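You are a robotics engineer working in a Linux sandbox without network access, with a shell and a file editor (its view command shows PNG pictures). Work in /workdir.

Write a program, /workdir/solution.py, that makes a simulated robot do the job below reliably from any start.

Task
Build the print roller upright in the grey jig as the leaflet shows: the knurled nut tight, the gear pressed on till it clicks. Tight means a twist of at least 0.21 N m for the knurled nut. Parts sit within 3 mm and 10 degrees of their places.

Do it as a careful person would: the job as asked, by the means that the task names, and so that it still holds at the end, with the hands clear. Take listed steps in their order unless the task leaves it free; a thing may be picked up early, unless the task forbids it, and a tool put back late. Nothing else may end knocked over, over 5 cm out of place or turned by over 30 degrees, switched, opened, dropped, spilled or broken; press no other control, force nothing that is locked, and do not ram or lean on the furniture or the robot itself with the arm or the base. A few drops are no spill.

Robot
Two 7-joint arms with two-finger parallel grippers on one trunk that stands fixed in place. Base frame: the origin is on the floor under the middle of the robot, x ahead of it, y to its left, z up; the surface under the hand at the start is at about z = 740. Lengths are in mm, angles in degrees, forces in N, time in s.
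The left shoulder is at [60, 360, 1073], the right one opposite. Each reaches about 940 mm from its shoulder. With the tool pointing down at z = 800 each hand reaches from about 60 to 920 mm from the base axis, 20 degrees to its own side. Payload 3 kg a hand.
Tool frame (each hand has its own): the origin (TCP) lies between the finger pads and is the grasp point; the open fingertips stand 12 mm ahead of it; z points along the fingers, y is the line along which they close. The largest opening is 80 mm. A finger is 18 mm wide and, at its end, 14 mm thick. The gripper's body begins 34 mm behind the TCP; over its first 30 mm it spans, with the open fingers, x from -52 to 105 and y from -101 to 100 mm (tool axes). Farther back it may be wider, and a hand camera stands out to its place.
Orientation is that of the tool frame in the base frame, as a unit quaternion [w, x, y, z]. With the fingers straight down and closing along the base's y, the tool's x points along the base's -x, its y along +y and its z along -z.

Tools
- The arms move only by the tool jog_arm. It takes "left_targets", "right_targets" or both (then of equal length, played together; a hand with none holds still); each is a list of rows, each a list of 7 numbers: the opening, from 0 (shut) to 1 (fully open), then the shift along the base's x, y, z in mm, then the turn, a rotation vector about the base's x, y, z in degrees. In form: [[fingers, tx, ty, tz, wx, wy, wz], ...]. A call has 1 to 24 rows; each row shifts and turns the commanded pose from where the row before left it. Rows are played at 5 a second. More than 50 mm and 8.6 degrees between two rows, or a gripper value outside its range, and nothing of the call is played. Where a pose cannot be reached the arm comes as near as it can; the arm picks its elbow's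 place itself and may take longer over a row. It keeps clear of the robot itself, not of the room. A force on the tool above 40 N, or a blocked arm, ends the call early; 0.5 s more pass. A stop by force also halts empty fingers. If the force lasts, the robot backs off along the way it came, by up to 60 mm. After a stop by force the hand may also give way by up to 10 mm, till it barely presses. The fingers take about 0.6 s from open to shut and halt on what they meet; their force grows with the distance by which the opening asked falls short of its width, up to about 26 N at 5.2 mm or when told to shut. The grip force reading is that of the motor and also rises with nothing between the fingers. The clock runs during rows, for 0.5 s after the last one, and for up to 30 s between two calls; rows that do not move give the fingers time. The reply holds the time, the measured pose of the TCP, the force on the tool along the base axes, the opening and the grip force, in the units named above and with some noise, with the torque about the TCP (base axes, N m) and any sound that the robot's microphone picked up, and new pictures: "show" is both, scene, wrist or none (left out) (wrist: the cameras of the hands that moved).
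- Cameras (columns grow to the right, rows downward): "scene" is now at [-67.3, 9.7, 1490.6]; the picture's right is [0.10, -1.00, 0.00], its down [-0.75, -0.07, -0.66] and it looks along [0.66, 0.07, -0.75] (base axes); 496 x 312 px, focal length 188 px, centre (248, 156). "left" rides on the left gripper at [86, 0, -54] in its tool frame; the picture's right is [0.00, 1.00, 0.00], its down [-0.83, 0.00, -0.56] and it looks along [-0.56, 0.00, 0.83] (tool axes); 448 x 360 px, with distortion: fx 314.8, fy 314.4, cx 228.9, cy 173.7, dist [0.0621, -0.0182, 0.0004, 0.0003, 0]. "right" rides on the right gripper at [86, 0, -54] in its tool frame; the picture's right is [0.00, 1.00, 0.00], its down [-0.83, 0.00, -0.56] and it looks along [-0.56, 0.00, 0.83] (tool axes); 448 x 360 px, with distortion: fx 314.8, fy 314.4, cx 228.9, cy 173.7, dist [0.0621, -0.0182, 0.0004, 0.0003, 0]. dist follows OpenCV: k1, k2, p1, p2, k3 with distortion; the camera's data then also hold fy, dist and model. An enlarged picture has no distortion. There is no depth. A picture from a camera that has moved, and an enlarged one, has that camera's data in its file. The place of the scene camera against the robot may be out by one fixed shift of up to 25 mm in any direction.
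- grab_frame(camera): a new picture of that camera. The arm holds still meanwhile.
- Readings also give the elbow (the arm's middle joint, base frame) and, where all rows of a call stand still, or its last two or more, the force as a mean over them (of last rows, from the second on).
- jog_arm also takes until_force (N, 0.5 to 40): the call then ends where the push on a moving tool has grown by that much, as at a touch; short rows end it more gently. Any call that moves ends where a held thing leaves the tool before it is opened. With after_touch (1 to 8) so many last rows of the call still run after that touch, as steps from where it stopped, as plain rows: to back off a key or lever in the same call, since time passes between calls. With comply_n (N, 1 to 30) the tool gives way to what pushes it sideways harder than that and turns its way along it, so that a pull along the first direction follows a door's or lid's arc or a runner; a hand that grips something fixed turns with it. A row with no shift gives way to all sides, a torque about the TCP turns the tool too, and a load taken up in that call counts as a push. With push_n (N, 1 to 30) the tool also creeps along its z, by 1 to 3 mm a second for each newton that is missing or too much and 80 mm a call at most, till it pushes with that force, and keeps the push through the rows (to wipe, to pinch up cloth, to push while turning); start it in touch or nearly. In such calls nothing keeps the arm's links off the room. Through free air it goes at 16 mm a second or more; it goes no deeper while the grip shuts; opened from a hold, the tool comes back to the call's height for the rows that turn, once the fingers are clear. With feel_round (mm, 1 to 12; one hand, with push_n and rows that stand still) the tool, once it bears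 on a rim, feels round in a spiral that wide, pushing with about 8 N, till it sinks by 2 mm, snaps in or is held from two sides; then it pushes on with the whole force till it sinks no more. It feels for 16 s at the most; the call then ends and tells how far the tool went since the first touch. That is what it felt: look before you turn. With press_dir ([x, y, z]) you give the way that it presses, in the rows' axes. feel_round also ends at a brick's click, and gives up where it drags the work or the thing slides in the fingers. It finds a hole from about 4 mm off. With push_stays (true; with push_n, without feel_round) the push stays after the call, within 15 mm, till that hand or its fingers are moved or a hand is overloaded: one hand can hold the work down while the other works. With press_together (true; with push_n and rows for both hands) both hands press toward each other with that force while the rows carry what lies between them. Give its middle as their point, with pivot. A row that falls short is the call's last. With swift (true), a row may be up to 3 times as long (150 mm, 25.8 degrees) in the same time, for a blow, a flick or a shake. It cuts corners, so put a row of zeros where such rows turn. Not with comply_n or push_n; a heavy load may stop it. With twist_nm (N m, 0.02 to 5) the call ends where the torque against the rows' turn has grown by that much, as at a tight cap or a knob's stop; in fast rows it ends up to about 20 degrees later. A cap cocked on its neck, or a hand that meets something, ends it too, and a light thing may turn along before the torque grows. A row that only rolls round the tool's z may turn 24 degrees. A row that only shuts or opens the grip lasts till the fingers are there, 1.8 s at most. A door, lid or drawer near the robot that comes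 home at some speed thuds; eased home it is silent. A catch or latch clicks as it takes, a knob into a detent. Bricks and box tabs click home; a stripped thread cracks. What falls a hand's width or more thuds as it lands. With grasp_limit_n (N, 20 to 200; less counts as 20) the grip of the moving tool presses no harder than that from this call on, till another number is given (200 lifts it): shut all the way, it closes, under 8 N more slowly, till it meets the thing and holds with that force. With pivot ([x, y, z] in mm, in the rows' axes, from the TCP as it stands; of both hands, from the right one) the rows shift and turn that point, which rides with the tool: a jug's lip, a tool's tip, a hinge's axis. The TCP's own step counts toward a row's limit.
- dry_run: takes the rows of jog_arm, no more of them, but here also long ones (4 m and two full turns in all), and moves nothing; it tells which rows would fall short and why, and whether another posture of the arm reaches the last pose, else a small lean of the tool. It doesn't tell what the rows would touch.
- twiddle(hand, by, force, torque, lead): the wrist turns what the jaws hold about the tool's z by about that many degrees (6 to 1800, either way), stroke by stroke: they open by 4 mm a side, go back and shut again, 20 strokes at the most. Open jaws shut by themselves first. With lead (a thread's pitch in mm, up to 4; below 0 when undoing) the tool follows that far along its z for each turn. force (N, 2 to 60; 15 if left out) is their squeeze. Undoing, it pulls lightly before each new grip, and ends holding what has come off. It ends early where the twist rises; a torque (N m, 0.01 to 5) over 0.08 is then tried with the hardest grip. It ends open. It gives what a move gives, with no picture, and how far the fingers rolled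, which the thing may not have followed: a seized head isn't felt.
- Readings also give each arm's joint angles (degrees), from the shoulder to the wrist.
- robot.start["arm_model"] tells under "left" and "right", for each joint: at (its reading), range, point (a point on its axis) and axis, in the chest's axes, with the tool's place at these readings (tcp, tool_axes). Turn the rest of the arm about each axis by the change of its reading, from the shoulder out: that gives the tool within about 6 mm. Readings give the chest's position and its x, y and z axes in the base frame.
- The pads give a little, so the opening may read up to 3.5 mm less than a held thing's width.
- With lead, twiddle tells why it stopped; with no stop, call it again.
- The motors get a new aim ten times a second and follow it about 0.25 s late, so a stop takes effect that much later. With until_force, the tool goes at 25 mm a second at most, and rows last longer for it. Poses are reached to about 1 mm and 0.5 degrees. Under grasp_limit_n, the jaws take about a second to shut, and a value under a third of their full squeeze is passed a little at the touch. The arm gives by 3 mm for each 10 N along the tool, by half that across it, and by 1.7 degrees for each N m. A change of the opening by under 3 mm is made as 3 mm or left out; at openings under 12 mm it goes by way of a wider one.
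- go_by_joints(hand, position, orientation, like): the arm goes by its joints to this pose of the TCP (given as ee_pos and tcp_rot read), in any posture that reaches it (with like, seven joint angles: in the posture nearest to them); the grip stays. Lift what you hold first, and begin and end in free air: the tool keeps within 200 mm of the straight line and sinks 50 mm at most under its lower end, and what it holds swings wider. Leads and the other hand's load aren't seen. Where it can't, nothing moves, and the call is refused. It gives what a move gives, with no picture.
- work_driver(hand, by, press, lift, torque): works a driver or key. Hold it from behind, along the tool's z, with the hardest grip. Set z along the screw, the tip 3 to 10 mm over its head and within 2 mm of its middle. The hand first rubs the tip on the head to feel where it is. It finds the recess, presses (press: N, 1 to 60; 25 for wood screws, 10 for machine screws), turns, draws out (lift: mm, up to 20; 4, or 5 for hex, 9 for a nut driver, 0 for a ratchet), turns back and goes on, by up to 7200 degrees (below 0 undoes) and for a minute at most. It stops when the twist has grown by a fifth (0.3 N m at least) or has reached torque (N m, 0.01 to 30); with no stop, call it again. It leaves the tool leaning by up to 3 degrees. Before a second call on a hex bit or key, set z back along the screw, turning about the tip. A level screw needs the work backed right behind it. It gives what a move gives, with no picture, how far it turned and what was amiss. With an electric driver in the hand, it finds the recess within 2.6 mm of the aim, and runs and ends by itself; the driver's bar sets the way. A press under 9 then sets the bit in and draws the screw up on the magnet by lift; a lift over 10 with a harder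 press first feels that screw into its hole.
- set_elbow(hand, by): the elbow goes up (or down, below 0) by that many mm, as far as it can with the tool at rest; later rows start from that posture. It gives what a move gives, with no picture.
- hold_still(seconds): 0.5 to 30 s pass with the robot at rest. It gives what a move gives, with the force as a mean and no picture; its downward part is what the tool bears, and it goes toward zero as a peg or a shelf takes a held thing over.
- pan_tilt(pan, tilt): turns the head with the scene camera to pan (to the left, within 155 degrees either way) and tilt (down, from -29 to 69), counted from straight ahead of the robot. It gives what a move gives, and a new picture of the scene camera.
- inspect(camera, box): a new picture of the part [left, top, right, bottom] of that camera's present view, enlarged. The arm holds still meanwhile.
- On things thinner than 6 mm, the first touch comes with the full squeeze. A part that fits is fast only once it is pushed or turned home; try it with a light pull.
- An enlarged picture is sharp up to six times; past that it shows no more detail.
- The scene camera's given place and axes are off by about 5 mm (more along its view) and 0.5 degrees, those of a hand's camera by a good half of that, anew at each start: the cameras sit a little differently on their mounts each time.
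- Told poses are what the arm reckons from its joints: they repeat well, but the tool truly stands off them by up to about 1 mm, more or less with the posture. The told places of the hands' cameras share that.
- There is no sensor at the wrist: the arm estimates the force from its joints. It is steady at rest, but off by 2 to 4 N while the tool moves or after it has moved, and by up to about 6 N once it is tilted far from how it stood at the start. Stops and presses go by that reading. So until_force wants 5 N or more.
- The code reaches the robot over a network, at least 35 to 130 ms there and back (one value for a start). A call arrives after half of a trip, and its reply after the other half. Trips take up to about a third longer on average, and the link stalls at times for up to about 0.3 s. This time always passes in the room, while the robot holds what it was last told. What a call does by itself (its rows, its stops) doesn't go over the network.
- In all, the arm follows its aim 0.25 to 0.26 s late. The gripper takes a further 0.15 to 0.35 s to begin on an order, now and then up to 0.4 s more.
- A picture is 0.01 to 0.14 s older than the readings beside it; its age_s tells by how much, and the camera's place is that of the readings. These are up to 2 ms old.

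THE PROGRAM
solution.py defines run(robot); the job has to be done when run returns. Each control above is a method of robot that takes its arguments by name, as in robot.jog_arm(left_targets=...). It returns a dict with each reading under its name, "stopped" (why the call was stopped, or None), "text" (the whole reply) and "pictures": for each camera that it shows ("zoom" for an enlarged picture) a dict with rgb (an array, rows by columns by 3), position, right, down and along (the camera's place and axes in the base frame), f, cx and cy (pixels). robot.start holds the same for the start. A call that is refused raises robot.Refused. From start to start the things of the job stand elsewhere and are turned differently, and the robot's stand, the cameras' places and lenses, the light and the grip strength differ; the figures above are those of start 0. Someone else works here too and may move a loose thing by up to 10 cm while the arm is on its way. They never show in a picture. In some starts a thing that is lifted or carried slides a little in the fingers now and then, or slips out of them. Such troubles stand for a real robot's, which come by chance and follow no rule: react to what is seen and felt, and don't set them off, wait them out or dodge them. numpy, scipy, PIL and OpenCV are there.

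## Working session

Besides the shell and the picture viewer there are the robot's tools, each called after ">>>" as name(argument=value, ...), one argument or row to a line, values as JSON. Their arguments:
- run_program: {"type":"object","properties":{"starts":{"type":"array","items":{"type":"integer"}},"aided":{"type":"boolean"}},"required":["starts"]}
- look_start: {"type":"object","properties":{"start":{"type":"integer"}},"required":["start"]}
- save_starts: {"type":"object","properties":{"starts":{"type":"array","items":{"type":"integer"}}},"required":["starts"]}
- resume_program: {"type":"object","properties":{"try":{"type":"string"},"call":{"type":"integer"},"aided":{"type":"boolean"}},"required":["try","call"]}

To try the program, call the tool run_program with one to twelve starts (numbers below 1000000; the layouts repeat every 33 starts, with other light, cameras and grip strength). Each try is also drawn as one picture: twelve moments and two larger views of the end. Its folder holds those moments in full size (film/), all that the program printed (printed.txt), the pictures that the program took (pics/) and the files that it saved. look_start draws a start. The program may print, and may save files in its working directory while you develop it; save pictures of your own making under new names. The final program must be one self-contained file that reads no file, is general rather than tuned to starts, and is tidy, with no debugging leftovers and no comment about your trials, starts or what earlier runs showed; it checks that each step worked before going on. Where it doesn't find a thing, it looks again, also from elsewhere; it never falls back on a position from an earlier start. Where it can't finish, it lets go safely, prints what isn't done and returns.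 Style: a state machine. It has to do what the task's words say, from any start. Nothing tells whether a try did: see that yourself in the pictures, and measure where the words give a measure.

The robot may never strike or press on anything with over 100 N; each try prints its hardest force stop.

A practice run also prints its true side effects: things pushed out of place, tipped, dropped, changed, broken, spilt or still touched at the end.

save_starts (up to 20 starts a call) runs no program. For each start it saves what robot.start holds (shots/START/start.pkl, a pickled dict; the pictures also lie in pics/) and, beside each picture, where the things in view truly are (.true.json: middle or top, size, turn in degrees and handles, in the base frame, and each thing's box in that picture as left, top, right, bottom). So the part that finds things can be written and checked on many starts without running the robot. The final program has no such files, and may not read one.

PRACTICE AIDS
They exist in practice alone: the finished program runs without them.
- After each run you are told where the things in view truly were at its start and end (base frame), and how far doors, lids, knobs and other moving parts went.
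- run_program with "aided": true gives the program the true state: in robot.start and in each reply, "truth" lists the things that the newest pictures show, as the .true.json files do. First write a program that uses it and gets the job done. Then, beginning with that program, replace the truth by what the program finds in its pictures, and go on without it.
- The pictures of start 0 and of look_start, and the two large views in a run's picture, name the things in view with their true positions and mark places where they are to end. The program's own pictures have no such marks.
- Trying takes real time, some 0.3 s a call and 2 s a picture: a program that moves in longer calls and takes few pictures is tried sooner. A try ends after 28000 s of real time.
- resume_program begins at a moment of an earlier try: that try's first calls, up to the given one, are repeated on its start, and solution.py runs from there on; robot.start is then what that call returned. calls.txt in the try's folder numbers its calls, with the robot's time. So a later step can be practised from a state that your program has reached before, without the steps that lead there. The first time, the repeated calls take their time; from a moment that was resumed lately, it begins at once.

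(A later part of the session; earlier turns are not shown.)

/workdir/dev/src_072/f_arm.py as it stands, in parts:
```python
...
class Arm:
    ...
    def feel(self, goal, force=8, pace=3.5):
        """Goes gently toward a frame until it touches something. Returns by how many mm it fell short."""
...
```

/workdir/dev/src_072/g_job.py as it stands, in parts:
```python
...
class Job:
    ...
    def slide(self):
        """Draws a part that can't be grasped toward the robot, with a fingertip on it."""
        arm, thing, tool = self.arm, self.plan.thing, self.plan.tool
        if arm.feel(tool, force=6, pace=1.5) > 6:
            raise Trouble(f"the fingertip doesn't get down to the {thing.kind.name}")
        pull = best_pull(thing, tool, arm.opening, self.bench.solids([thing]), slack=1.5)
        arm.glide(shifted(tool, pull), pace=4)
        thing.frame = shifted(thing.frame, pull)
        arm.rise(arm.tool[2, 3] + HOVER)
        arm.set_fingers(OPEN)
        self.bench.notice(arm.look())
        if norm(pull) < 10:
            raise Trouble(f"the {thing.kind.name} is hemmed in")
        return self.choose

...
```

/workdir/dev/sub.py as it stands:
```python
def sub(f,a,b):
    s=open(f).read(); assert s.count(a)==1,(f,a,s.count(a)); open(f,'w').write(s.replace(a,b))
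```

```bash
cd /workdir && sed -n 1,402p src/g_job.py
```

```text
# ---------------------------------------------------------------- ways to hold the tool

SLANT = 40          # of the fingers that thread a part, so that the spindle passes in front of the palm
HIGH = 1070         # a height at which the hands are over everything
INWARD = np.array([-1, -0.8, 0])        # toward the robot and away from the leaflet


def aimed_at(place, ways):
    """For each way (toward, slant, height) to hold the tool, its frame with a place in the middle of its picture."""
    tools = np.array([pose(Z * height, lean(toward, slant)) for toward, slant, height in ways])
    sights, eyes = (tools @ CAMERA_MOUNT)[:, :3, 2:].transpose(2, 0, 1)
    return shifted(tools, place - eyes - sights * ((place - eyes) / sights[:, 2:])[:, 2:])


def opening_for(kind):
    return kind.width + (22 if kind is SPINDLE else 14)


def depth_below(axes, opening):
    """How far the hand and its padding reach below the TCP."""
    return (hand_points(opening) @ [*-axes[2, :3], 1]).max()


def over(thing, toward, slant, short=0.0, lift=0.0):
    """The tool's frame for a grasp of a part: at its middle, or with the fingertips just over what it lies on."""
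    axes = lean(toward, slant)
    height = max(depth_below(axes, opening_for(thing.kind)) - thing.depth, 0) + lift
    return pose(thing.place + Z * height - turn(Z, toward) @ X * short, axes)


def landing(frame):
    """For a part with this frame on the tool: the slant at which it can be set down, and its tilt then."""
    upright = heading((-frame[2, 2], frame[0, 2]))
    return next((wrap(upright + tilt), abs(tilt)) for tilt in (0, 90, -90, 180) if -42 < wrap(upright + tilt) < 62)


def mounting_grasps(thing, side):
    """The grasps in which a thing can go straight onto the roller from a side, and what speaks against each."""
    kind, yaw = thing.kind, heading(thing.frame[:, 0])
    if kind is SPINDLE:
        rolls = span(30, 2.5)
        tools = nudged(thing.frame, grid(0, 0, 0, 180 + rolls, 0, 0)) @ pose(-2 * Z)
        tools[:, 2, 3] = [max(tool[2, 3], TABLE + depth_below(tool, opening_for(kind))) for tool in tools]
        return tools, abs(rolls) / 1.5
    if kind in (NUT, GEAR):
        tools = [over(thing, yaw + toward, 0, lift=1.5) for toward in range(9, 360, 18)]
    else:
        tools = [over(thing, yaw + toward, SLANT, short=2) for toward in range(0, 360, kind.period or 15)]
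    return np.array(tools), np.array([abs(wrap(heading(tool[:, 0]) - side)) / 60 for tool in tools])


def any_grasps(thing):
    """The grasps in which a part can be moved elsewhere and turned toward upright, and what speaks against each."""
    downhill = heading(thing.frame[:, 2])
    towards = [downhill + aside for aside in range(0, 360, 10)
               if abs(lean(downhill + aside, 0)[:, 1] @ thing.frame[:3, 2]) < 0.2]
    # Each is a slant, how far short of the middle and how much higher the fingers grasp, and a drawback.
    grasps = [(0, 0, 1.5, 0.1), (15, 0, 0.5, 0.3), (28, 0, 0, 0.6), (40, 2, 0, 1.4), (45, thing.kind.height, 0, 3)]
    if thing.tilt > LEVEL:
        grasps += [(0, 0, 9, 1), (-15, 0, 6, 1), (28, 0, 6, 1.2),
                   (-32, 0, 0, 1), (-37, -5, 0, 2), (58, 5, 0, 1), (53, 5, 0, 2)]
    ways = np.array([(toward, *grasp) for toward in towards for grasp in grasps])
    tools = np.array([over(thing, *way) for way in ways[:, :4]])
    tilts = np.array([landing(frame)[1] for frame in inv(tools) @ thing.frame])
    return tools, ways[:, 4] + tilts / 10 + 15 * abs(tools[:, :3, 1] @ thing.frame[:3, 2])


def hooks(thing, opening):
    """The tool's frames with a fingertip's edge in a round hole, or short of a square one, in which it would wedge."""
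    tip = thing.place + (-15 if thing.kind in (DISC, *RINGS) else 0, 0, thing.kind.height - 3)
    return np.array([pose(tip, lean(toward, slant) @ turn(X, -side * roll)) @ pose((9, side * (opening / 2 + 7), -12))
                     for toward, slant, side, roll in grid(span(40, 10), (30, 36, 42), (1, -1), (0, 8))])


def best_pull(thing, tool, opening, solids, slack=0.0):
    """The most useful shift that the hand can make with a part on its fingertip."""
    rim = np.insert(circle(thing.kind.width, -thing.kind.height)[:, 0], 3, 2, axis=1)
    points = np.concatenate([padded(tool, hand_points(opening)), padded(thing.frame, rim)])
    ways, pulls = turn(Z, np.arange(180, 271, 15)[:, None]) @ X, [np.zeros(3)]
    for length in range(0, 101, 10):
        if len(ways):
            ways = ways[gaps(solids, padded(pose(length * ways), points)).min(1) > -slack]
            pulls += list(length * ways)
    return max(pulls, key=INWARD.dot)


def squared(thing, frame):
    """A thing with the one of its look-alike frames whose x is nearest to that of another frame."""
    yaw, period = heading(frame[:3, 0] @ thing.frame[:3, :3]), thing.kind.period
    return Thing(thing.kind, thing.frame @ pose(axes=turn(Z, yaw - wrap(yaw, period) if period else yaw)), thing.read)


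@dataclass
class Plan:
    thing: Thing
    arm: Arm
    tool: np.ndarray    # where the hand takes hold
    opening: float
    purpose: str        # "mount", "set aside" or "slide"
    mark: float         # how easy it is; -inf if it is impossible


def best_of(plans):
    return max(plans, key=lambda plan: plan.mark)


# ---------------------------------------------------------------- the state machine

class Job:
    """Each state is a method that does one step, checks it and returns the next state."""

    STATIONS = ((400, 320), (400, 0), (620, 0), (840, 0), (840, 300), (620, 320))
    MORE_STATIONS = ((510, 430), (330, 420), (330, 160), (330, -130), (510, -150), (730, -150), (900, 150), (680, 160))
    FEELING = ((0, 0, 0), (0, 0, 0), (0, 2, 0), (0, -2, 0), (2, 0, 0), (-2, 0, 0), (0, 0, 4), (0, 0, -4))   # x, y, yaw
    MOST_TROUBLES, MOST_REPEATS, MOST_PLANS = 35, 7, 90

    def __init__(self, robot):
        self.robot, self.bench = robot, Bench()
        self.left = Arm(robot, "left", pose((400, 280, 1100), lean(90, 0)))
        self.right = Arm(robot, "right", pose((380, -560, 1100), lean(180, 0)))
        self.arm = self.right       # the one at work
        self.plan = None
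        self.tried = []             # the tool's frames of the plans that were begun
        self.lost = []              # the kinds that were sought in vain; they are sought again when their turn comes
        self.thread_left = THREAD   # how far the nut has still to go down
        self.fastened = set()       # the kinds that were turned tight or clicked home

    def run(self):
        state, troubles = self.prepare, []
        while state:
            try:
                state = state()
            except (Trouble, self.robot.Refused) as trouble:
                print(f"{state.__name__}: {trouble}")
                troubles.append((self.bench.built, str(trouble)))
                hopeless = len(troubles) > self.MOST_TROUBLES or troubles.count(troubles[-1]) > self.MOST_REPEATS
                way_out = self.give_up if hopeless else self.recover
                state = {self.give_up: self.let_go, self.let_go: None}.get(state, way_out)
        left = [kind.name for kind in BUILD[self.bench.built:]]
        print(f"Not done: {', '.join(left)}" if left else "The print roller is built.")

    # moving and seeing

    def make_way_for(self, arm):
        """Takes the other arm to its rest. Returns all that this one has to keep clear of then."""
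        other = self.left if arm is self.right else self.right
        if self.arm is other:
            other.travel(other.rest, self.bench.solids() + arm.solids())
            self.arm = arm
        return self.bench.solids() + other.solids()

    def go(self, arm, goal):
        arm.travel(goal, self.make_way_for(arm))

    def over_jig(self, height, back=0):
        """The tool's frame over the jig, slanted as it is to thread a part."""
        return self.bench.jig @ pose(Z * height, turn(Z, self.bench.toward)) @ pose(-X * back, lean(0, SLANT))

    def go_to_any(self, tools, drawbacks):
        """Takes the left hand to the best of some frames. Returns whether it reaches any."""
        marks = self.left.rate(tools, OPEN, self.make_way_for(self.left), lift=0) - drawbacks
        marks -= 0.01 * norm(step_between(self.left.tool, tools)[:, 3:], axis=1)
        if marks.max() > -np.inf:
            self.go(self.left, tools[marks.argmax()])
        return marks.max() > -np.inf

    def look_down_at(self, place):
        """A view from high up of a place on the table; None if the left hand can't get one."""
        ways = grid(range(0, 360, 45), (34, 20, 5), HIGH)
        return self.left.look() if self.go_to_any(aimed_at((*place[:2], TABLE), ways), -0.2 * ways[:, 1]) else None

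    def look_for_fallen(self, view, kind):
        """Looks closely at what, in the present view, might be a thing that leans or stands on its edge."""
        frames = [frame for frame in suspects(TopView(view), kind) if not self.bench.explains(view, frame[:3, 3])]
        for frame in frames[:4]:
            zoom = self.left.look_closely(frame[:3, 3], 110 if kind is SPINDLE else 50)
            frame, share = measure_fallen(zoom, kind, frame)
            whole = zoom.shows(apply(frame, kind.outline[:, 0])).mean() > 0.9
            edge_on = abs(unit(zoom.place - frame[:3, 3]) @ frame[:3, 2]) < 0.22
            if share > 0.72 and whole and not edge_on and tinted(zoom, kind, frame) > (0.2 if kind in RINGS else 0.5):
                return self.bench.things.append(Thing(kind, frame))

    def measure_load(self):
        """Sees how a part really sits between the fingers. Returns whether it was seen."""
        arm, kind = self.arm, self.arm.load.kind
        view = arm.look()
        frame = arm.tool @ arm.load.frame
        for nudges in (grid(span(9, 1), span(1, 1), span(9, 1), 0, span(4, 4), 0),
                       grid(span(1, 0.5), span(1, 0.5), span(1, 1), 0, 0, span(8, 1) if kind.period else 0)):
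            frame, _ = search([view], edges_in_view(view, kind, frame), frame, nudges, 0.8)
        spread = (3, 1, 3, 0.5, 3, 3 * bool(kind.period))
        frame, share = settle([view], edges_in_view(view, kind, frame), frame, spread, (1.2, 0.7, 0.5))
        if share > 0.7 * kind.proof:
            arm.load.frame = inv(arm.tool) @ frame
        return share > 0.7 * kind.proof

    def measure_spindle(self):
        """Sees with the other hand's camera how the held spindle stands to the socket. Returns whether it was seen."""
        left, right, jig = self.left, self.right, self.bench.jig
        solids, middle = self.bench.solids() + left.solids(), jig[:3, 3] + 75 * Z
        ways = grid((-90, -105, -120), (-25, -32), (1000, 1040, 1080))
        tools = aimed_at(middle, ways)
        right.travel(tools[np.argmax(right.rate(tools, OPEN, solids, lift=0) + ways @ [0.2, 0, -0.01])], solids)
        view = right.look_closely(middle, 110)
        right.travel(right.rest, solids)
        seen, _ = search([view], JIG.outline, jig, grid(span(10, 0.5), 0, span(10, 0.5), 0, 0, 0), 0.8)
        seen, jig_share = settle([view], JIG.outline, seen, (2, 0, 2, 0, 0, 0), (1, 0.5))
        view.place = view.place + (jig - seen)[:3, 3]
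        outline, frame = SPINDLE.outline @ turn(X, -90), left.tool @ left.load.frame
        frame, _ = search([view], outline, frame, grid(span(14, 1), 0, span(10, 1), 0, span(15, 0.75), 0), 1.0)
        frame, share = settle([view], outline, frame, (2, 0, 2, 0, 2, 0), (1.2, 0.7, 0.5))
        if min(share, jig_share) > 0.5:
            left.load.frame = inv(left.tool) @ frame
        return min(share, jig_share) > 0.5

    # planning

    def choice(self, thing, arm, tools, drawbacks, opening, purpose, solids):
        """The plan with the best of some frames of the tool. Those that were tried before count for less."""
        repeats = sum(norm(step_between(tried, tools), axis=1) < 20 for tried in self.tried)
        marks = arm.rate(tools, opening, solids) - drawbacks - 3 * repeats
        return Plan(thing, arm, tools[marks.argmax()], opening, purpose, marks.max())

    def to_mount(self, thing, without=(), built=None):
        """The best way to take a thing straight to the roller."""
        if thing.kind in PARTS and thing.tilt > LEVEL:
            return Plan(thing, self.left, thing.frame, OPEN, "mount", -np.inf)
        return self.choice(thing, self.left, *mounting_grasps(thing, self.bench.toward), opening_for(thing.kind),
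                           "mount", self.bench.solids([thing, *without], built))

    def to_move(self, thing, without=(), built=None):
        """The best way to get a part to a better place: in the fingers or, where that is hard, by sliding it."""
        solids, grasps = self.bench.solids([thing, *without], built), any_grasps(thing)
        plans = [self.choice(thing, arm, grasps[0], grasps[1] + bother, opening_for(thing.kind), "set aside", solids)
                 for arm, bother in ((self.left, 6), (self.right, 10))]
        for opening in (25, 45, 60, 75) if best_of(plans).mark < -16 and abs(thing.frame[2, 2]) > 0.9 else ():
            tools = hooks(thing, opening)
            gains = np.array([best_pull(thing, tool, opening, solids) @ INWARD for tool in tools])
            drawbacks = np.where(gains > 15, 24 - gains / 12, np.inf)
            plans.append(self.choice(thing, self.left, tools, drawbacks, opening, "slide", solids))
        return best_of(plans)

    def plans(self):
        """What might be taken next, in order of preference."""
        bench, kind, planners = self.bench, BUILD[self.bench.built], (self.to_mount, self.to_move)
        parts = [thing for thing in bench.things if thing.kind in PARTS]
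        early = [self.to_move(part) for part in parts if kind is SPINDLE and part.place[0] > bench.jig[0, 3] - 100]
        for plan in sorted(early, key=lambda plan: -plan.mark):     # first what the standing roller would shut in
            if all(plan.mark > planner(plan.thing, built=len(BUILD)).mark + 1 for planner in planners):
                yield plan
        ways = list(itertools.product(planners[:1] if kind is SPINDLE else planners, bench.of_kind(kind)))
        yield best_of(planner(thing) for planner, thing in ways)
        for planner, thing in ways:         # at last the neighbours that are in the hand's way
            plan = planner(thing, without=parts)
            hand = padded(plan.tool, hand_points(plan.opening))
            for other in parts:
                if plan.mark > -np.inf and other is not thing and gaps(other.solids, hand).min() <= 0:
                    yield self.to_move(other)

    def next_plan(self, leeway):
        self.bench.leeway = leeway
        return next((plan for plan in self.plans() if plan.mark > -np.inf), None)

    def free_place(self):
        """The tool's frame that sets the held part down, as nearly upright as can be, where it is easy to take."""
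        arm, kind, solids = self.arm, self.arm.load.kind, self.bench.solids(built=len(BUILD))
        slant, tilt = landing(arm.load.frame)
        planner, easy = (self.to_move, -4 - tilt / 10) if tilt else (self.to_mount, -4)
        leans = np.array([pose(axes=lean(toward, slant)) for toward in range(0, 360, 15)])
        held = Thing(kind, leans[0] @ arm.load.frame)
        height = max(held.depth - held.place[2] + 1, depth_below(leans[0], opening_for(kind)))
        places = apply(self.bench.jig, grid(range(-390, -110, 25), range(-290, 130, 25), height - JIG.height))
        others = np.array([thing.place for thing in self.bench.things] + [self.bench.jig[:3, 3]])
        space = norm(places[:, None] - others, axis=-1).min(1)
        merit = np.minimum(space, 130) - 0.1 * norm(places - arm.tool[:3, 3], axis=1)
        for place in places[space > 70][np.argsort(-merit[space > 70])]:
            tools = shifted(leans, place)
            marks = arm.rate(tools, opening_for(kind), solids)
            marks -= 0.02 * norm(step_between(arm.tool, tools)[:, 3:], axis=1)
            for best in np.argsort(-marks)[:8 if tilt else 4]:
                thing = Thing(kind, tools[best] @ arm.load.frame)
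                if marks[best] > -np.inf and planner(thing, built=len(BUILD)).mark > easy:
                    return tools[best]
        raise Trouble(f"there is no free place for the {kind.name}")

    # the states

    def prepare(self):
        for arm in (self.left, self.right):
            arm.rise(HIGH)
        return self.survey

    def survey(self):
        """Looks over the whole table for the jig, the leaflet and the loose things."""
        bench, views = self.bench, []
        for stations in (self.STATIONS, self.MORE_STATIONS):
            views += filter(None, map(self.look_down_at, stations))
            jigs = (frame for view in reversed(views) for frame in find(TopView(view), JIG))
            bench.jig = next(jigs, None)
            if bench.jig is not None:
                near_edge = bench.jig[:2, 3] + (-210, 210)
                views += filter(None, [self.look_down_at(near_edge)])
                bench.leaflet = find_leaflet(views, bench.jig)
            if bench.leaflet is not None:
                for view in views:
                    bench.notice(view)
                return self.locate_socket
        raise Trouble("the jig and the leaflet aren't both in sight")

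    def locate_socket(self):
        """Measures the socket where the camera will see the held parts, so that its errors cancel."""
        bench, sides = self.bench, (90, -90, 0)
        tools = np.array([bench.jig @ pose(45 * Z, lean(toward, SLANT)) @ pose(-30 * Z) for toward in sides])
        bench.toward = sides[np.argmax(self.left.rate(tools, OPEN, bench.solids(), lift=130) - [0, 0.3, 3])]
        for height in (110, 30):
            self.go(self.left, self.over_jig(height))
            frame, share = measure(self.left.look(), JIG, bench.jig)
            if share < 0.8 * JIG.proof:
                bench.leaflet = None
                raise Trouble("the jig isn't where it was seen")
            bench.jig = frame
        self.left.rise(bench.jig[2, 3] + 110)
        return self.choose

    def seek(self):
        """Looks for what is missing, from where it was lost outward: first lying flat, then also fallen askew."""
        bench, lost_at = self.bench, self.arm.tool[:2, 3]
        for stations, fallen_too in ((self.STATIONS, False), (self.STATIONS + self.MORE_STATIONS, True)):
            places = sorted([lost_at, *stations], key=lambda place: norm(place - lost_at))
            for view in filter(None, map(self.look_down_at, places)):
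                bench.notice(view)
                for kind in bench.missing() if fallen_too else ():
                    self.look_for_fallen(view, kind)
                if not bench.missing():
                    return self.choose
        self.lost = bench.missing()
        print(f"Not found: {', '.join(kind.name for kind in self.lost)}")
        return self.choose if bench.of_kind(BUILD[bench.built]) else self.give_up

    def choose(self):
        bench = self.bench
        if bench.built == len(BUILD):
            return self.withdraw
        if len(self.tried) > self.MOST_PLANS:
            return self.give_up
        kind = BUILD[bench.built]
        if set(bench.missing()) - set(self.lost) or not bench.of_kind(kind):
            return self.seek
        self.plan = self.next_plan(leeway=0) or self.next_plan(leeway=6)
        if self.plan is None:
            for thing in bench.of_kind(kind):       # so that it is looked at anew
                bench.forget(thing)
            raise Trouble(f"no hand can get at the {kind.name}")
        if self.plan.thing.kind in RINGS and not self.plan.thing.read:
            return self.read_print
        self.tried.append(self.plan.tool)
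        return self.approach

    def read_print(self):
        """Sees from the ferns on a ring's rim which is its upper side, from up to three directions."""
        ring = self.plan.thing
        for towards in heading(self.left.tool[:, 0]) + np.arange(-45, 300, 30).reshape(3, 4):
            tools = aimed_at(ring.place, grid(towards, (-12, 0, 30), (950, 1010, HIGH)))
            eyes = (tools @ CAMERA_MOUNT)[:, :3, 3]
            steepness = abs(unit(eyes - ring.place) @ ring.frame[:3, 2])
            hidden = [self.bench.hides(eye, ring.place) for eye in eyes]
            if self.go_to_any(tools, np.where(hidden, np.inf, 10 * steepness + norm(eyes - ring.place, axis=1) / 100)):
                view = self.left.look_closely(ring.place, 45)
                frame, _ = measure_fallen(view, ring.kind, ring.frame)
                upright, flipped = fern_match(view, frame), fern_match(view, frame @ FLIP)
                if max(upright, flipped) > max(0.55, min(upright, flipped) + 0.12):
                    ring.frame = ring.frame if upright > flipped else ring.frame @ FLIP
                    break
        ring.read = True
        return self.choose

    def approach(self):
        """Goes over the thing and sees that it and its neighbours still lie as planned."""
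        plan, arm, bench = self.plan, self.plan.arm, self.bench
        self.go(arm, shifted(plan.tool, Z * HOVER))
        view = arm.look()
        planned, seen = plan.thing, measure_again(view, plan.thing)
        bench.notice(view)
        bench.forget(planned)
        if seen is None:
            raise Trouble(f"the {planned.kind.name} isn't where it was")
        plan.thing = squared(seen, planned.frame)
        bench.things.append(plan.thing)
        if plan.purpose == "mount":
            plan.tool = plan.thing.frame @ inv(planned.frame) @ plan.tool
        else:
            plan.tool = shifted(plan.tool, seen.place - planned.place - Z * (seen.depth - planned.depth))
        room = gaps(bench.solids([plan.thing]), padded(plan.tool, hand_points(plan.opening))).min()
        swung = seen.frame[:3, 2] @ planned.frame[:3, 2] < 0.94 or norm(step_between(arm.tool, plan.tool)[3:]) > 10
        if room < -1.5 or swung:
            return self.choose
        arm.set_fingers(plan.opening)
        arm.glide(shifted(plan.tool, Z * 45))
        return self.slide if plan.purpose == "slide" else self.pick
```

```bash
cd /workdir && sed -n 462,600p src/g_job.py; cat mk.sh
```

```text
        arm.set_fingers(OPEN)
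        if kind is SPINDLE:
            arm.glide(arm.tool @ pose((20, 0, -50)))
        else:
            arm.rise(tip + 35)
        return self.inspect

    def around_nut(self, height=0):
        """The tool's frame with the fingers around the nut, which stands at some height over its seat."""
        return self.bench.seat(self.bench.built) @ pose(Z * (NUT.height + 2 + height), lean(0, 0))

    def screw_down(self):
        """Turns the nut until it meets the disc. Where it binds too early, it is turned back to find the thread."""
        arm = self.left
        self.go(arm, self.around_nut(50))
        arm.glide(self.around_nut(THREAD))
        for _ in range(12):
            arm.travel(self.around_nut(max(self.thread_left, 0)), solids=[])
            reply = arm.read(self.robot.twiddle(hand=arm.side, by=360, torque=0.2, lead=LEAD))
            self.thread_left -= LEAD * reply["fingers rolled"] / 360
            if self.thread_left < (4 if reply["stopped"] else -4):
                return self.tighten
            if reply["stopped"]:
                arm.read(self.robot.twiddle(hand=arm.side, by=-180, lead=-LEAD))
                arm.set_fingers(OPEN)
                self.thread_left = min(self.thread_left + LEAD / 2, THREAD)
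        raise Trouble("the nut binds on its thread")

    def tighten(self):
        """Turns the nut with the hardest grip against ever more twist, well beyond the twist that is asked for."""
        arm, held = self.left, 0
        for twist in (0.25, 0.3, 0.3, 0.35, 0.35, 0.4):
            arm.set_fingers(opening_for(NUT))
            arm.travel(self.around_nut(), solids=[])
            arm.set_fingers(0)
            held += arm.jog(np.tile([0, 0, 0, 0, 0, -2], (20, 1)), twist_nm=twist)
        arm.glide(yawed(arm.tool, 4.5))     # the roller goes back to the middle of its play in the socket
        if held < 3 and self.thread_left < -4:
            return self.take_off_nut
        arm.set_fingers(OPEN)
        arm.rise(self.bench.jig[2, 3] + TIP + 35)
        if held < 4:
            raise Trouble("the nut doesn't get tight")
        self.fastened.add(NUT)
        return self.inspect

    def take_off_nut(self):
        """Lifts off a nut that spins freely. Its thread doesn't take this way up, so it is to be turned over."""
        arm, self.thread_left = self.left, THREAD
        arm.grip(Thing(NUT, self.bench.seat(self.bench.built) @ FLIP))
        if arm.feel(shifted(arm.tool, 15 * Z)) > 5:
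            arm.set_fingers(OPEN)
            raise Trouble("the nut neither gets tight nor comes off")
        arm.glide(shifted(arm.tool, 40 * Z), pace=5)
        return self.set_aside

    def press(self):
        """Presses the gear home with the fingertips, one on each side of the pin."""
        arm = self.left
        top = self.bench.seat(self.bench.built) @ pose(Z * (GEAR.height + 12), lean(0, 0))
        self.go(arm, shifted(top, 30 * Z))
        arm.set_fingers(13)
        arm.glide(shifted(top, 8 * Z))
        for force in (22, 30, 36):
            if "snap" not in arm.heard:
                arm.glide(shifted(top, -Z * force), pace=1.5, until_force=force)
                arm.glide(shifted(top, 8 * Z))
        arm.glide(shifted(top, 30 * Z))
        arm.set_fingers(OPEN)
        if "snap" not in arm.heard:
            raise Trouble("the gear doesn't click")
        self.fastened.add(GEAR)
        return self.inspect

    def inspect(self):
        """Sees from above whether the thing of this step sits where it belongs."""
        kind = BUILD[self.bench.built]
        seat = shifted(self.bench.jig, COLLAR * Z) if kind is SPINDLE else self.bench.seat(self.bench.built)
        rim = circle(28) if kind is SPINDLE else kind.outline[norm(kind.outline[:, 0, :2], axis=1) > 12]
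        self.go(self.left, self.over_jig(TIP + 35, back=20))
        view = self.left.look_closely(seat[:3, 3], 36)
        loose = kind in {NUT, GEAR} - self.fastened
        heights, yaws = (0, 3, 6, 9) if loose else 0, span(9, 1.5) if kind is GEAR else 0
        frame, _ = search([view], rim, seat, grid(span(3.5, 0.5), span(3.5, 0.5), heights, 0, 0, yaws), 0.6)
        frame, share = settle([view], rim, frame, (1, 1, 2, 0, 0, 2 * (kind is GEAR)), (1, 0.7), slack=0.55)
        *aside, above = (frame - seat)[:3, 3]
        if share < 0.45 or norm(aside) > 5 or not -6 < above < 0.035 * view.depth(seat[:3, 3]) + THREAD * loose:
            print(f"The {kind.name} isn't on the roller.")
        elif loose:
            return self.screw_down if kind is NUT else self.press
        else:
            self.bench.built += 1
        return self.choose

    def recover(self):
        """Gets the hand clear after a trouble, and goes on from what it then holds and sees."""
        arm, bench = self.arm, self.bench
        if bench.leaflet is None:
            return self.prepare
        at_roller = norm((arm.tool - bench.jig)[:2, 3]) < 40
        arm.rise(bench.jig[2, 3] + TIP + 45 if at_roller else TABLE + 20 + HOVER)
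        if arm.load:
            return self.set_aside
        arm.set_fingers(OPEN)
        return self.inspect if at_roller and bench.built < len(BUILD) else self.choose

    def give_up(self):
        """Sets down what is held and takes the hands away."""
        if self.arm.load:
            self.set_aside()
        return self.withdraw()

    def let_go(self):
        """Where no way can be planned: lowers what is held until it rests, opens the fingers and goes straight up."""
        arm = self.arm
        if arm.load:
            arm.feel(shifted(arm.tool, Z * (TABLE - arm.tool[2, 3])))
        arm.set_fingers(OPEN)
        arm.rise(HIGH)

    def withdraw(self):
        self.go(self.arm, self.arm.rest)


def run(robot):
    Job(robot).run()
#!/bin/bash
cd /workdir; cat src/*.py > solution.py; [ "$1" = final ] || cat dev/wrap.py >> solution.py; python -c "import ast;ast.parse(open('solution.py').read())"; wc -l solution.py
```

```bash
cd /workdir && python - <<'E'
import sys; sys.path.insert(0,'dev')
from sub import sub
sub('src/g_job.py', "if arm.feel(tool, force=6, pace=1.5) > 6:", "if arm.feel(tool, force=6, pace=1.5) > 9.5:")
E
grep -n "pace=1.5) >" src/g_job.py; awk 'length>120' src/*.py; ./mk.sh final
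```

```text
406:        if arm.feel(tool, force=6, pace=1.5) > 9.5:
1447 solution.py
```

```bash
cd /workdir && grep -n "pace=1.5) >" solution.py && cat src/*.py | cmp - solution.py && echo same; ls | tail -20; ls -d runs/* 2>/dev/null | tail -5
```

```text
1266:        if arm.feel(tool, force=6, pace=1.5) > 9.5:
same
dev
mk.sh
pics
runs
shots
solution.py
src
start0
runs/072_start605
runs/072_start617
runs/072_start620
runs/072_start622
runs/073_start600
```

>>> run_program(
  starts=[633,666,646,653,627,630,636,640,644,649,655,658],
)

```text
start 633: the program ran to its end; ended at 1040 s after 419 calls; force stops 0; side effects: none; picture: runs/074_start633/film.png
truly, at the start (base frame, mm): square spindle middle [713.0, 320.0, 769.0], turned 0.0 degrees; bearer disc middle [326.0, -29.0, 744.0], turned 166.0 degrees; red print ring middle [519.0, 115.0, 750.0], turned 150.0 degrees; white spacer middle [478.0, 409.0, 744.0], turned 60.0 degrees; blue print ring middle [418.0, 56.0, 750.0], turned -48.0 degrees; white spacer middle [666.0, 36.0, 744.0], turned 1.0 degrees; red print ring middle [943.0, 306.0, 750.0], turned -111.0 degrees; white spacer middle [834.0, 187.0, 744.0], turned -11.0 degrees; blue print ring middle [825.0, 109.0, 750.0], turned 138.0 degrees; bearer disc middle [389.0, 173.0, 744.0], turned -85.0 degrees; knurled nut middle [748.0, 6.0, 746.0], turned 12.0 degrees; black drive gear middle [625.0, 257.0, 745.0], turned 108.0 degrees
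truly, at the end (base frame, mm): square spindle middle [715.0, 185.0, 840.0], turned 0.0 degrees; bearer disc middle [715.0, 185.0, 895.0], turned 86.0 degrees; red print ring middle [715.0, 185.0, 794.0], turned 179.0 degrees; blue print ring middle [715.0, 184.0, 881.0], turned -94.0 degrees; red print ring middle [715.0, 185.0, 852.0], turned 178.0 degrees; blue print ring middle [715.0, 184.0, 823.0], turned 178.0 degrees; bearer disc middle [715.0, 184.0, 780.0], turned -90.0 degrees; knurled nut middle [715.0, 185.0, 905.0], turned -21.0 degrees; black drive gear middle [715.0, 185.0, 921.0], turned 106.0 degrees
approach: the red ring isn't where it was
The print roller is built.

start 666: the program ran to its end; ended at 1035 s after 419 calls; force stops 0; side effects: none; picture: runs/074_start666/film.png
truly, at the start (base frame, mm): square spindle middle [713.0, 320.0, 769.0], turned 0.0 degrees; bearer disc middle [326.0, -29.0, 744.0], turned 166.0 degrees; red print ring middle [519.0, 116.0, 750.0], turned 150.0 degrees; white spacer middle [478.0, 409.0, 744.0], turned 60.0 degrees; blue print ring middle [418.0, 57.0, 750.0], turned -48.0 degrees; white spacer middle [666.0, 36.0, 744.0], turned 1.0 degrees; red print ring middle [943.0, 306.0, 750.0], turned -111.0 degrees; white spacer middle [834.0, 188.0, 744.0], turned -11.0 degrees; blue print ring middle [825.0, 109.0, 750.0], turned 138.0 degrees; bearer disc middle [389.0, 173.0, 744.0], turned -85.0 degrees; knurled nut middle [748.0, 6.0, 746.0], turned 12.0 degrees; black drive gear middle [625.0, 257.0, 745.0], turned 108.0 degrees; leaflet middle [759.0, 475.0, 873.0], turned -2.0 degrees
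truly, at the end (base frame, mm): square spindle middle [715.0, 185.0, 840.0], turned 1.0 degrees; bearer disc middle [715.0, 185.0, 895.0], turned 87.0 degrees; red print ring middle [715.0, 185.0, 794.0], turned -180.0 degrees; blue print ring middle [715.0, 185.0, 881.0], turned -92.0 degrees; red print ring middle [715.0, 186.0, 852.0], turned -1.0 degrees; blue print ring middle [715.0, 185.0, 823.0], turned 179.0 degrees; bearer disc middle [715.0, 185.0, 780.0], turned -90.0 degrees; knurled nut middle [715.0, 185.0, 905.0], turned -20.0 degrees; black drive gear middle [715.0, 185.0, 921.0], turned 124.0 degrees
pick: the fingers closed to 0 mm, not on the bearer disc
The print roller is built.

start 646: the program ran to its end; ended at 1094 s after 454 calls; force stops 0; side effects: none; picture: runs/074_start646/film.png
truly, at the start (base frame, mm): square spindle middle [813.0, 420.0, 769.0], turned 0.0 degrees; bearer disc middle [626.0, 340.0, 744.0], turned -98.0 degrees; red print ring middle [437.0, 211.0, 750.0], turned 38.0 degrees; white spacer middle [380.0, 324.0, 744.0], turned -114.0 degrees; blue print ring middle [923.0, 196.0, 750.0], turned 99.0 degrees; white spacer middle [541.0, 318.0, 744.0], turned 119.0 degrees; red print ring middle [761.0, 356.0, 750.0], turned -145.0 degrees; white spacer middle [940.0, 371.0, 744.0], turned -34.0 degrees; blue print ring middle [707.0, 271.0, 750.0], turned -172.0 degrees; bearer disc middle [660.0, 178.0, 744.0], turned 20.0 degrees; knurled nut middle [724.0, 88.0, 746.0], turned -119.0 degrees; black drive gear middle [535.0, 528.0, 745.0], turned 172.0 degrees; leaflet middle [842.0, 568.0, 873.0], turned 1.0 degrees
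truly, at the end (base frame, mm): square spindle middle [815.0, 285.0, 840.0], turned -1.0 degrees; bearer disc middle [815.0, 285.0, 895.0], turned -94.0 degrees; red print ring middle [816.0, 285.0, 794.0], turned -1.0 degrees; blue print ring middle [815.0, 285.0, 823.0], turned 88.0 degrees; red print ring middle [815.0, 285.0, 852.0], turned 177.0 degrees; blue print ring middle [815.0, 285.0, 881.0], turned 86.0 degrees; bearer disc middle [815.0, 285.0, 780.0], turned -1.0 degrees; knurled nut middle [815.0, 285.0, 905.0], turned -139.0 degrees; black drive gear middle [815.0, 285.0, 921.0], turned 106.0 degrees
pick: the blue ring slipped out of the fingers
mount: the blue ring slipped out of the fingers
The print roller is built.

start 653: the program ran to its end; ended at 1052 s after 413 calls; force stops 0; side effects: none; picture: runs/074_start653/film.png
truly, at the start (base frame, mm): square spindle middle [763.0, 270.0, 769.0], turned 0.0 degrees; bearer disc middle [619.0, 62.0, 744.0], turned 9.0 degrees; red print ring middle [502.0, 206.0, 750.0], turned -123.0 degrees; white spacer middle [622.0, -50.0, 744.0], turned 34.0 degrees; blue print ring middle [485.0, -89.0, 750.0], turned -117.0 degrees; white spacer middle [425.0, 307.0, 744.0], turned 134.0 degrees; red print ring middle [816.0, 29.0, 750.0], turned -27.0 degrees; white spacer middle [935.0, 276.0, 744.0], turned 85.0 degrees; blue print ring middle [600.0, 164.0, 750.0], turned 106.0 degrees; bearer disc middle [694.0, 211.0, 744.0], turned 174.0 degrees; knurled nut middle [484.0, 118.0, 746.0], turned -82.0 degrees; black drive gear middle [398.0, 17.0, 745.0], turned 151.0 degrees; leaflet middle [765.0, 429.0, 873.0], turned 0.0 degrees
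truly, at the end (base frame, mm): square spindle middle [765.0, 135.0, 840.0], turned 1.0 degrees; bearer disc middle [765.0, 135.0, 780.0], turned 91.0 degrees; red print ring middle [765.0, 135.0, 852.0], turned -90.0 degrees; blue print ring middle [765.0, 135.0, 881.0], turned -91.0 degrees; red print ring middle [765.0, 136.0, 794.0], turned 1.0 degrees; blue print ring middle [765.0, 136.0, 823.0], turned 90.0 degrees; bearer disc middle [765.0, 135.0, 895.0], turned 179.0 degrees; knurled nut middle [765.0, 135.0, 905.0], turned 79.0 degrees; black drive gear middle [765.0, 135.0, 921.0], turned -38.0 degrees
pick: the fingers closed to 0 mm, not on the bearer disc
The print roller is built.

start 627: the program ran to its end; ended at 996 s after 397 calls; force stops 0; side effects: none; picture: runs/074_start627/film.png
truly, at the start (base frame, mm): square spindle middle [763.0, 270.0, 769.0], turned 0.0 degrees; bearer disc middle [618.0, 109.0, 744.0], turned -75.0 degrees; red print ring middle [591.0, -108.0, 750.0], turned -66.0 degrees; white spacer middle [698.0, 13.0, 744.0], turned -93.0 degrees; blue print ring middle [400.0, 153.0, 750.0], turned 72.0 degrees; white spacer middle [443.0, 328.0, 744.0], turned -161.0 degrees; red print ring middle [658.0, 202.0, 750.0], turned 61.0 degrees; white spacer middle [871.0, 250.0, 744.0], turned -33.0 degrees; blue print ring middle [878.0, 150.0, 750.0], turned -6.0 degrees; bearer disc middle [558.0, 208.0, 744.0], turned 97.0 degrees; knurled nut middle [474.0, 44.0, 746.0], turned 86.0 degrees; black drive gear middle [532.0, 51.0, 745.0], turned -94.0 degrees; leaflet middle [727.0, 413.0, 873.0], turned 1.0 degrees
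truly, at the end (base frame, mm): square spindle middle [765.0, 135.0, 840.0], turned 1.0 degrees; bearer disc middle [765.0, 135.0, 780.0], turned -90.0 degrees; red print ring middle [766.0, 135.0, 794.0], turned 1.0 degrees; blue print ring middle [765.0, 135.0, 823.0], turned 90.0 degrees; red print ring middle [765.0, 135.0, 852.0], turned -1.0 degrees; blue print ring middle [765.0, 135.0, 881.0], turned -92.0 degrees; bearer disc middle [765.0, 135.0, 895.0], turned 179.0 degrees; knurled nut middle [765.0, 135.0, 905.0], turned -74.0 degrees; black drive gear middle [765.0, 135.0, 921.0], turned 106.0 degrees; leaflet middle [727.0, 413.0, 873.0], turned 1.0 degrees
The print roller is built.

start 630: the program ran to its end; ended at 950 s after 393 calls; force stops 0; side effects: none; picture: runs/074_start630/film.png
truly, at the start (base frame, mm): square spindle middle [713.0, 270.0, 769.0], turned 0.0 degrees; bearer disc middle [439.0, 68.0, 744.0], turned -96.0 degrees; red print ring middle [437.0, -15.0, 750.0], turned 177.0 degrees; white spacer middle [632.0, 206.0, 744.0], turned 13.0 degrees; blue print ring middle [349.0, -120.0, 750.0], turned 152.0 degrees; white spacer middle [507.0, 116.0, 744.0], turned 169.0 degrees; red print ring middle [797.0, 62.0, 750.0], turned 168.0 degrees; white spacer middle [554.0, 273.0, 744.0], turned -121.0 degrees; blue print ring middle [812.0, 204.0, 750.0], turned -20.0 degrees; bearer disc middle [635.0, 121.0, 744.0], turned 117.0 degrees; knurled nut middle [554.0, 32.0, 746.0], turned 133.0 degrees; black drive gear middle [402.0, 184.0, 745.0], turned -81.0 degrees; leaflet middle [769.0, 421.0, 873.0], turned -1.0 degrees
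truly, at the end (base frame, mm): square spindle middle [715.0, 135.0, 840.0], turned 1.0 degrees; bearer disc middle [715.0, 135.0, 895.0], turned -93.0 degrees; red print ring middle [715.0, 135.0, 794.0], turned 179.0 degrees; blue print ring middle [715.0, 135.0, 881.0], turned 87.0 degrees; red print ring middle [715.0, 135.0, 852.0], turned -92.0 degrees; blue print ring middle [715.0, 135.0, 823.0], turned -1.0 degrees; bearer disc middle [715.0, 135.0, 780.0], turned 180.0 degrees; knurled nut middle [715.0, 135.0, 905.0], turned 101.0 degrees; black drive gear middle [715.0, 135.0, 921.0], turned 70.0 degrees
The print roller is built.

start 636: the program ran to its end; ended at 951 s after 393 calls; force stops 0; side effects: none; picture: runs/074_start636/film.png
truly, at the start (base frame, mm): square spindle middle [713.0, 320.0, 769.0], turned 0.0 degrees; bearer disc middle [528.0, -8.0, 744.0], turned 132.0 degrees; red print ring middle [289.0, 154.0, 750.0], turned 114.0 degrees; white spacer middle [538.0, 246.0, 744.0], turned 54.0 degrees; blue print ring middle [628.0, 33.0, 750.0], turned -66.0 degrees; white spacer middle [817.0, 290.0, 744.0], turned 73.0 degrees; red print ring middle [565.0, 168.0, 750.0], turned 136.0 degrees; white spacer middle [818.0, 153.0, 744.0], turned -19.0 degrees; blue print ring middle [721.0, 71.0, 750.0], turned 91.0 degrees; bearer disc middle [418.0, 159.0, 744.0], turned -96.0 degrees; knurled nut middle [467.0, 403.0, 746.0], turned -60.0 degrees; black drive gear middle [434.0, 273.0, 745.0], turned 139.0 degrees; leaflet middle [776.0, 463.0, 873.0], turned 1.0 degrees
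truly, at the end (base frame, mm): square spindle middle [715.0, 185.0, 840.0], turned 1.0 degrees; bearer disc middle [715.0, 185.0, 895.0], turned 177.0 degrees; red print ring middle [715.0, 185.0, 794.0], turned 91.0 degrees; blue print ring middle [715.0, 185.0, 823.0], turned -90.0 degrees; red print ring middle [715.0, 185.0, 852.0], turned 179.0 degrees; blue print ring middle [715.0, 185.0, 881.0], turned 88.0 degrees; bearer disc middle [715.0, 185.0, 780.0], turned -89.0 degrees; knurled nut middle [715.0, 185.0, 905.0], turned -152.0 degrees; black drive gear middle [715.0, 185.0, 921.0], turned 124.0 degrees
approach: the gear isn't where it was
pick: the bearer disc slipped out of the fingers
The print roller is built.

start 640: the program ran to its end; ended at 1034 s after 404 calls; force stops 0; side effects: none; picture: runs/074_start640/film.png
truly, at the start (base frame, mm): square spindle middle [763.0, 270.0, 769.0], turned 0.0 degrees; bearer disc middle [441.0, 42.0, 744.0], turned -28.0 degrees; red print ring middle [852.0, -73.0, 750.0], turned -101.0 degrees; white spacer middle [513.0, 314.0, 744.0], turned -117.0 degrees; blue print ring middle [492.0, 142.0, 750.0], turned -174.0 degrees; white spacer middle [686.0, 80.0, 744.0], turned 26.0 degrees; red print ring middle [843.0, 59.0, 750.0], turned -122.0 degrees; white spacer middle [907.0, 155.0, 744.0], turned 89.0 degrees; blue print ring middle [606.0, 152.0, 750.0], turned 51.0 degrees; bearer disc middle [390.0, 183.0, 744.0], turned 163.0 degrees; knurled nut middle [424.0, 316.0, 746.0], turned -50.0 degrees; black drive gear middle [569.0, 235.0, 745.0], turned 1.0 degrees; leaflet middle [778.0, 432.0, 873.0], turned 0.0 degrees
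truly, at the end (base frame, mm): square spindle middle [765.0, 135.0, 840.0], turned 2.0 degrees; bearer disc middle [765.0, 135.0, 895.0], turned -2.0 degrees; red print ring middle [765.0, 135.0, 852.0], turned -91.0 degrees; blue print ring middle [765.0, 135.0, 823.0], turned 180.0 degrees; red print ring middle [765.0, 135.0, 794.0], turned 91.0 degrees; blue print ring middle [765.0, 135.0, 881.0], turned -92.0 degrees; bearer disc middle [766.0, 135.0, 780.0], turned -179.0 degrees; knurled nut middle [765.0, 135.0, 905.0], turned 64.0 degrees; black drive gear middle [765.0, 135.0, 921.0], turned -164.0 degrees
The print roller is built.

start 644: the program ran to its end; ended at 874 s after 362 calls; force stops 0; side effects: none; picture: runs/074_start644/film.png
truly, at the start (base frame, mm): square spindle middle [713.0, 270.0, 769.0], turned 0.0 degrees; bearer disc middle [309.0, 154.0, 744.0], turned 54.0 degrees; red print ring middle [537.0, -148.0, 750.0], turned 89.0 degrees; white spacer middle [391.0, 137.0, 744.0], turned 61.0 degrees; blue print ring middle [626.0, 58.0, 750.0], turned 86.0 degrees; white spacer middle [495.0, 240.0, 744.0], turned -145.0 degrees; red print ring middle [590.0, 154.0, 750.0], turned 155.0 degrees; white spacer middle [705.0, -45.0, 744.0], turned -163.0 degrees; blue print ring middle [812.0, 48.0, 750.0], turned -27.0 degrees; bearer disc middle [445.0, 347.0, 744.0], turned -87.0 degrees; knurled nut middle [557.0, 39.0, 746.0], turned -33.0 degrees; black drive gear middle [390.0, -86.0, 745.0], turned 59.0 degrees; leaflet middle [729.0, 426.0, 873.0], turned -1.0 degrees; feed table middle [937.0, 83.0, 757.0], turned 0.0 degrees
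truly, at the end (base frame, mm): square spindle middle [715.0, 135.0, 840.0], turned 2.0 degrees; bearer disc middle [715.0, 135.0, 895.0], turned -3.0 degrees; red print ring middle [715.0, 135.0, 852.0], turned 179.0 degrees; blue print ring middle [715.0, 135.0, 823.0], turned 90.0 degrees; red print ring middle [715.0, 135.0, 794.0], turned -179.0 degrees; blue print ring middle [715.0, 135.0, 881.0], turned -2.0 degrees; bearer disc middle [715.0, 135.0, 780.0], turned -89.0 degrees; knurled nut middle [715.0, 135.0, 905.0], turned -61.0 degrees; black drive gear middle [715.0, 135.0, 921.0], turned -20.0 degrees
The print roller is built.

start 649: the program ran to its end; ended at 988 s after 411 calls; force stops 0; side effects: none; picture: runs/074_start649/film.png
truly, at the start (base frame, mm): square spindle middle [713.0, 270.0, 769.0], turned 0.0 degrees; bearer disc middle [479.0, 42.0, 744.0], turned -70.0 degrees; red print ring middle [355.0, 161.0, 750.0], turned -60.0 degrees; white spacer middle [353.0, 47.0, 744.0], turned -134.0 degrees; blue print ring middle [273.0, 187.0, 750.0], turned -174.0 degrees; white spacer middle [478.0, 291.0, 744.0], turned 178.0 degrees; red print ring middle [836.0, 134.0, 750.0], turned -168.0 degrees; white spacer middle [801.0, 51.0, 744.0], turned 28.0 degrees; blue print ring middle [721.0, -22.0, 750.0], turned 170.0 degrees; bearer disc middle [570.0, 209.0, 744.0], turned 163.0 degrees; knurled nut middle [585.0, 21.0, 746.0], turned -77.0 degrees; black drive gear middle [375.0, 337.0, 745.0], turned -173.0 degrees; leaflet middle [783.0, 410.0, 873.0], turned 2.0 degrees
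truly, at the end (base frame, mm): square spindle middle [715.0, 135.0, 840.0], turned 1.0 degrees; bearer disc middle [715.0, 135.0, 780.0], turned -89.0 degrees; red print ring middle [715.0, 135.0, 794.0], turned -89.0 degrees; blue print ring middle [715.0, 135.0, 823.0], turned -178.0 degrees; red print ring middle [715.0, 135.0, 852.0], turned -89.0 degrees; blue print ring middle [715.0, 135.0, 881.0], turned -90.0 degrees; bearer disc middle [715.0, 135.0, 895.0], turned 179.0 degrees; knurled nut middle [715.0, 135.0, 905.0], turned -84.0 degrees; black drive gear middle [715.0, 135.0, 921.0], turned -2.0 degrees
pick: the bearer disc slipped out of the fingers
pick: the fingers closed to 0 mm, not on the bearer disc
The print roller is built.

start 655: the program ran to its end; ended at 898 s after 376 calls; force stops 0; side effects: none; picture: runs/074_start655/film.png
truly, at the start (base frame, mm): square spindle middle [713.0, 320.0, 769.0], turned 0.0 degrees; bearer disc middle [597.0, 225.0, 744.0], turned 18.0 degrees; red print ring middle [559.0, 137.0, 750.0], turned -67.0 degrees; white spacer middle [292.0, 211.0, 744.0], turned -91.0 degrees; blue print ring middle [714.0, -17.0, 750.0], turned -3.0 degrees; white spacer middle [384.0, 19.0, 744.0], turned -68.0 degrees; red print ring middle [823.0, 176.0, 750.0], turned -126.0 degrees; white spacer middle [831.0, 100.0, 744.0], turned 176.0 degrees; blue print ring middle [553.0, -13.0, 750.0], turned -158.0 degrees; bearer disc middle [423.0, 113.0, 744.0], turned -148.0 degrees; knurled nut middle [796.0, -13.0, 746.0], turned -51.0 degrees; black drive gear middle [532.0, 366.0, 745.0], turned 141.0 degrees; leaflet middle [812.0, 460.0, 873.0], turned 3.0 degrees
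truly, at the end (base frame, mm): square spindle middle [715.0, 185.0, 840.0], turned 2.0 degrees; bearer disc middle [715.0, 185.0, 895.0], turned 87.0 degrees; red print ring middle [715.0, 185.0, 852.0], turned -92.0 degrees; blue print ring middle [715.0, 185.0, 881.0], turned 88.0 degrees; red print ring middle [715.0, 184.0, 794.0], turned -179.0 degrees; blue print ring middle [715.0, 185.0, 823.0], turned 180.0 degrees; bearer disc middle [715.0, 185.0, 780.0], turned -179.0 degrees; knurled nut middle [715.0, 185.0, 905.0], turned -84.0 degrees; black drive gear middle [715.0, 185.0, 921.0], turned 52.0 degrees
The print roller is built.

start 658: the program ran to its end; ended at 1264 s after 507 calls; force stops 0; side effects: none; picture: runs/074_start658/film.png
truly, at the start (base frame, mm): square spindle middle [763.0, 270.0, 769.0], turned 0.0 degrees; bearer disc middle [620.0, 243.0, 744.0], turned 84.0 degrees; red print ring middle [590.0, -93.0, 750.0], turned -176.0 degrees; white spacer middle [454.0, 40.0, 744.0], turned -175.0 degrees; blue print ring middle [502.0, -51.0, 750.0], turned 76.0 degrees; white spacer middle [753.0, -102.0, 744.0], turned -28.0 degrees; red print ring middle [859.0, -64.0, 750.0], turned 147.0 degrees; white spacer middle [844.0, 195.0, 744.0], turned 123.0 degrees; blue print ring middle [628.0, 154.0, 750.0], turned -179.0 degrees; bearer disc middle [394.0, 284.0, 744.0], turned 55.0 degrees; knurled nut middle [725.0, 68.0, 746.0], turned -6.0 degrees; black drive gear middle [628.0, 78.0, 745.0], turned -119.0 degrees; leaflet middle [756.0, 405.0, 873.0], turned 2.0 degrees
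truly, at the end (base frame, mm): square spindle middle [765.0, 135.0, 840.0], turned -1.0 degrees; bearer disc middle [765.0, 135.0, 780.0], turned -91.0 degrees; red print ring middle [765.0, 135.0, 794.0], turned 179.0 degrees; blue print ring middle [765.0, 135.0, 823.0], turned 179.0 degrees; red print ring middle [765.0, 135.0, 851.0], turned 179.0 degrees; blue print ring middle [765.0, 135.0, 880.0], turned 89.0 degrees; bearer disc middle [706.0, 119.0, 749.0], turned -54.0 degrees; knurled nut middle [765.0, 135.0, 905.0], turned 134.0 degrees; black drive gear middle [765.0, 135.0, 921.0], turned 70.0 degrees
set_aside: the knurled nut slipped out of the fingers
mount: the bearer disc slipped out of the fingers
pick: the bearer disc slipped out of the fingers
mount: the blue ring slipped out of the fingers
approach: the blue ring isn't where it was
pick: the blue ring slipped out of the fingers
choose: no hand can get at the bearer disc
pick: the knurled nut slipped out of the fingers
The print roller is built.
```

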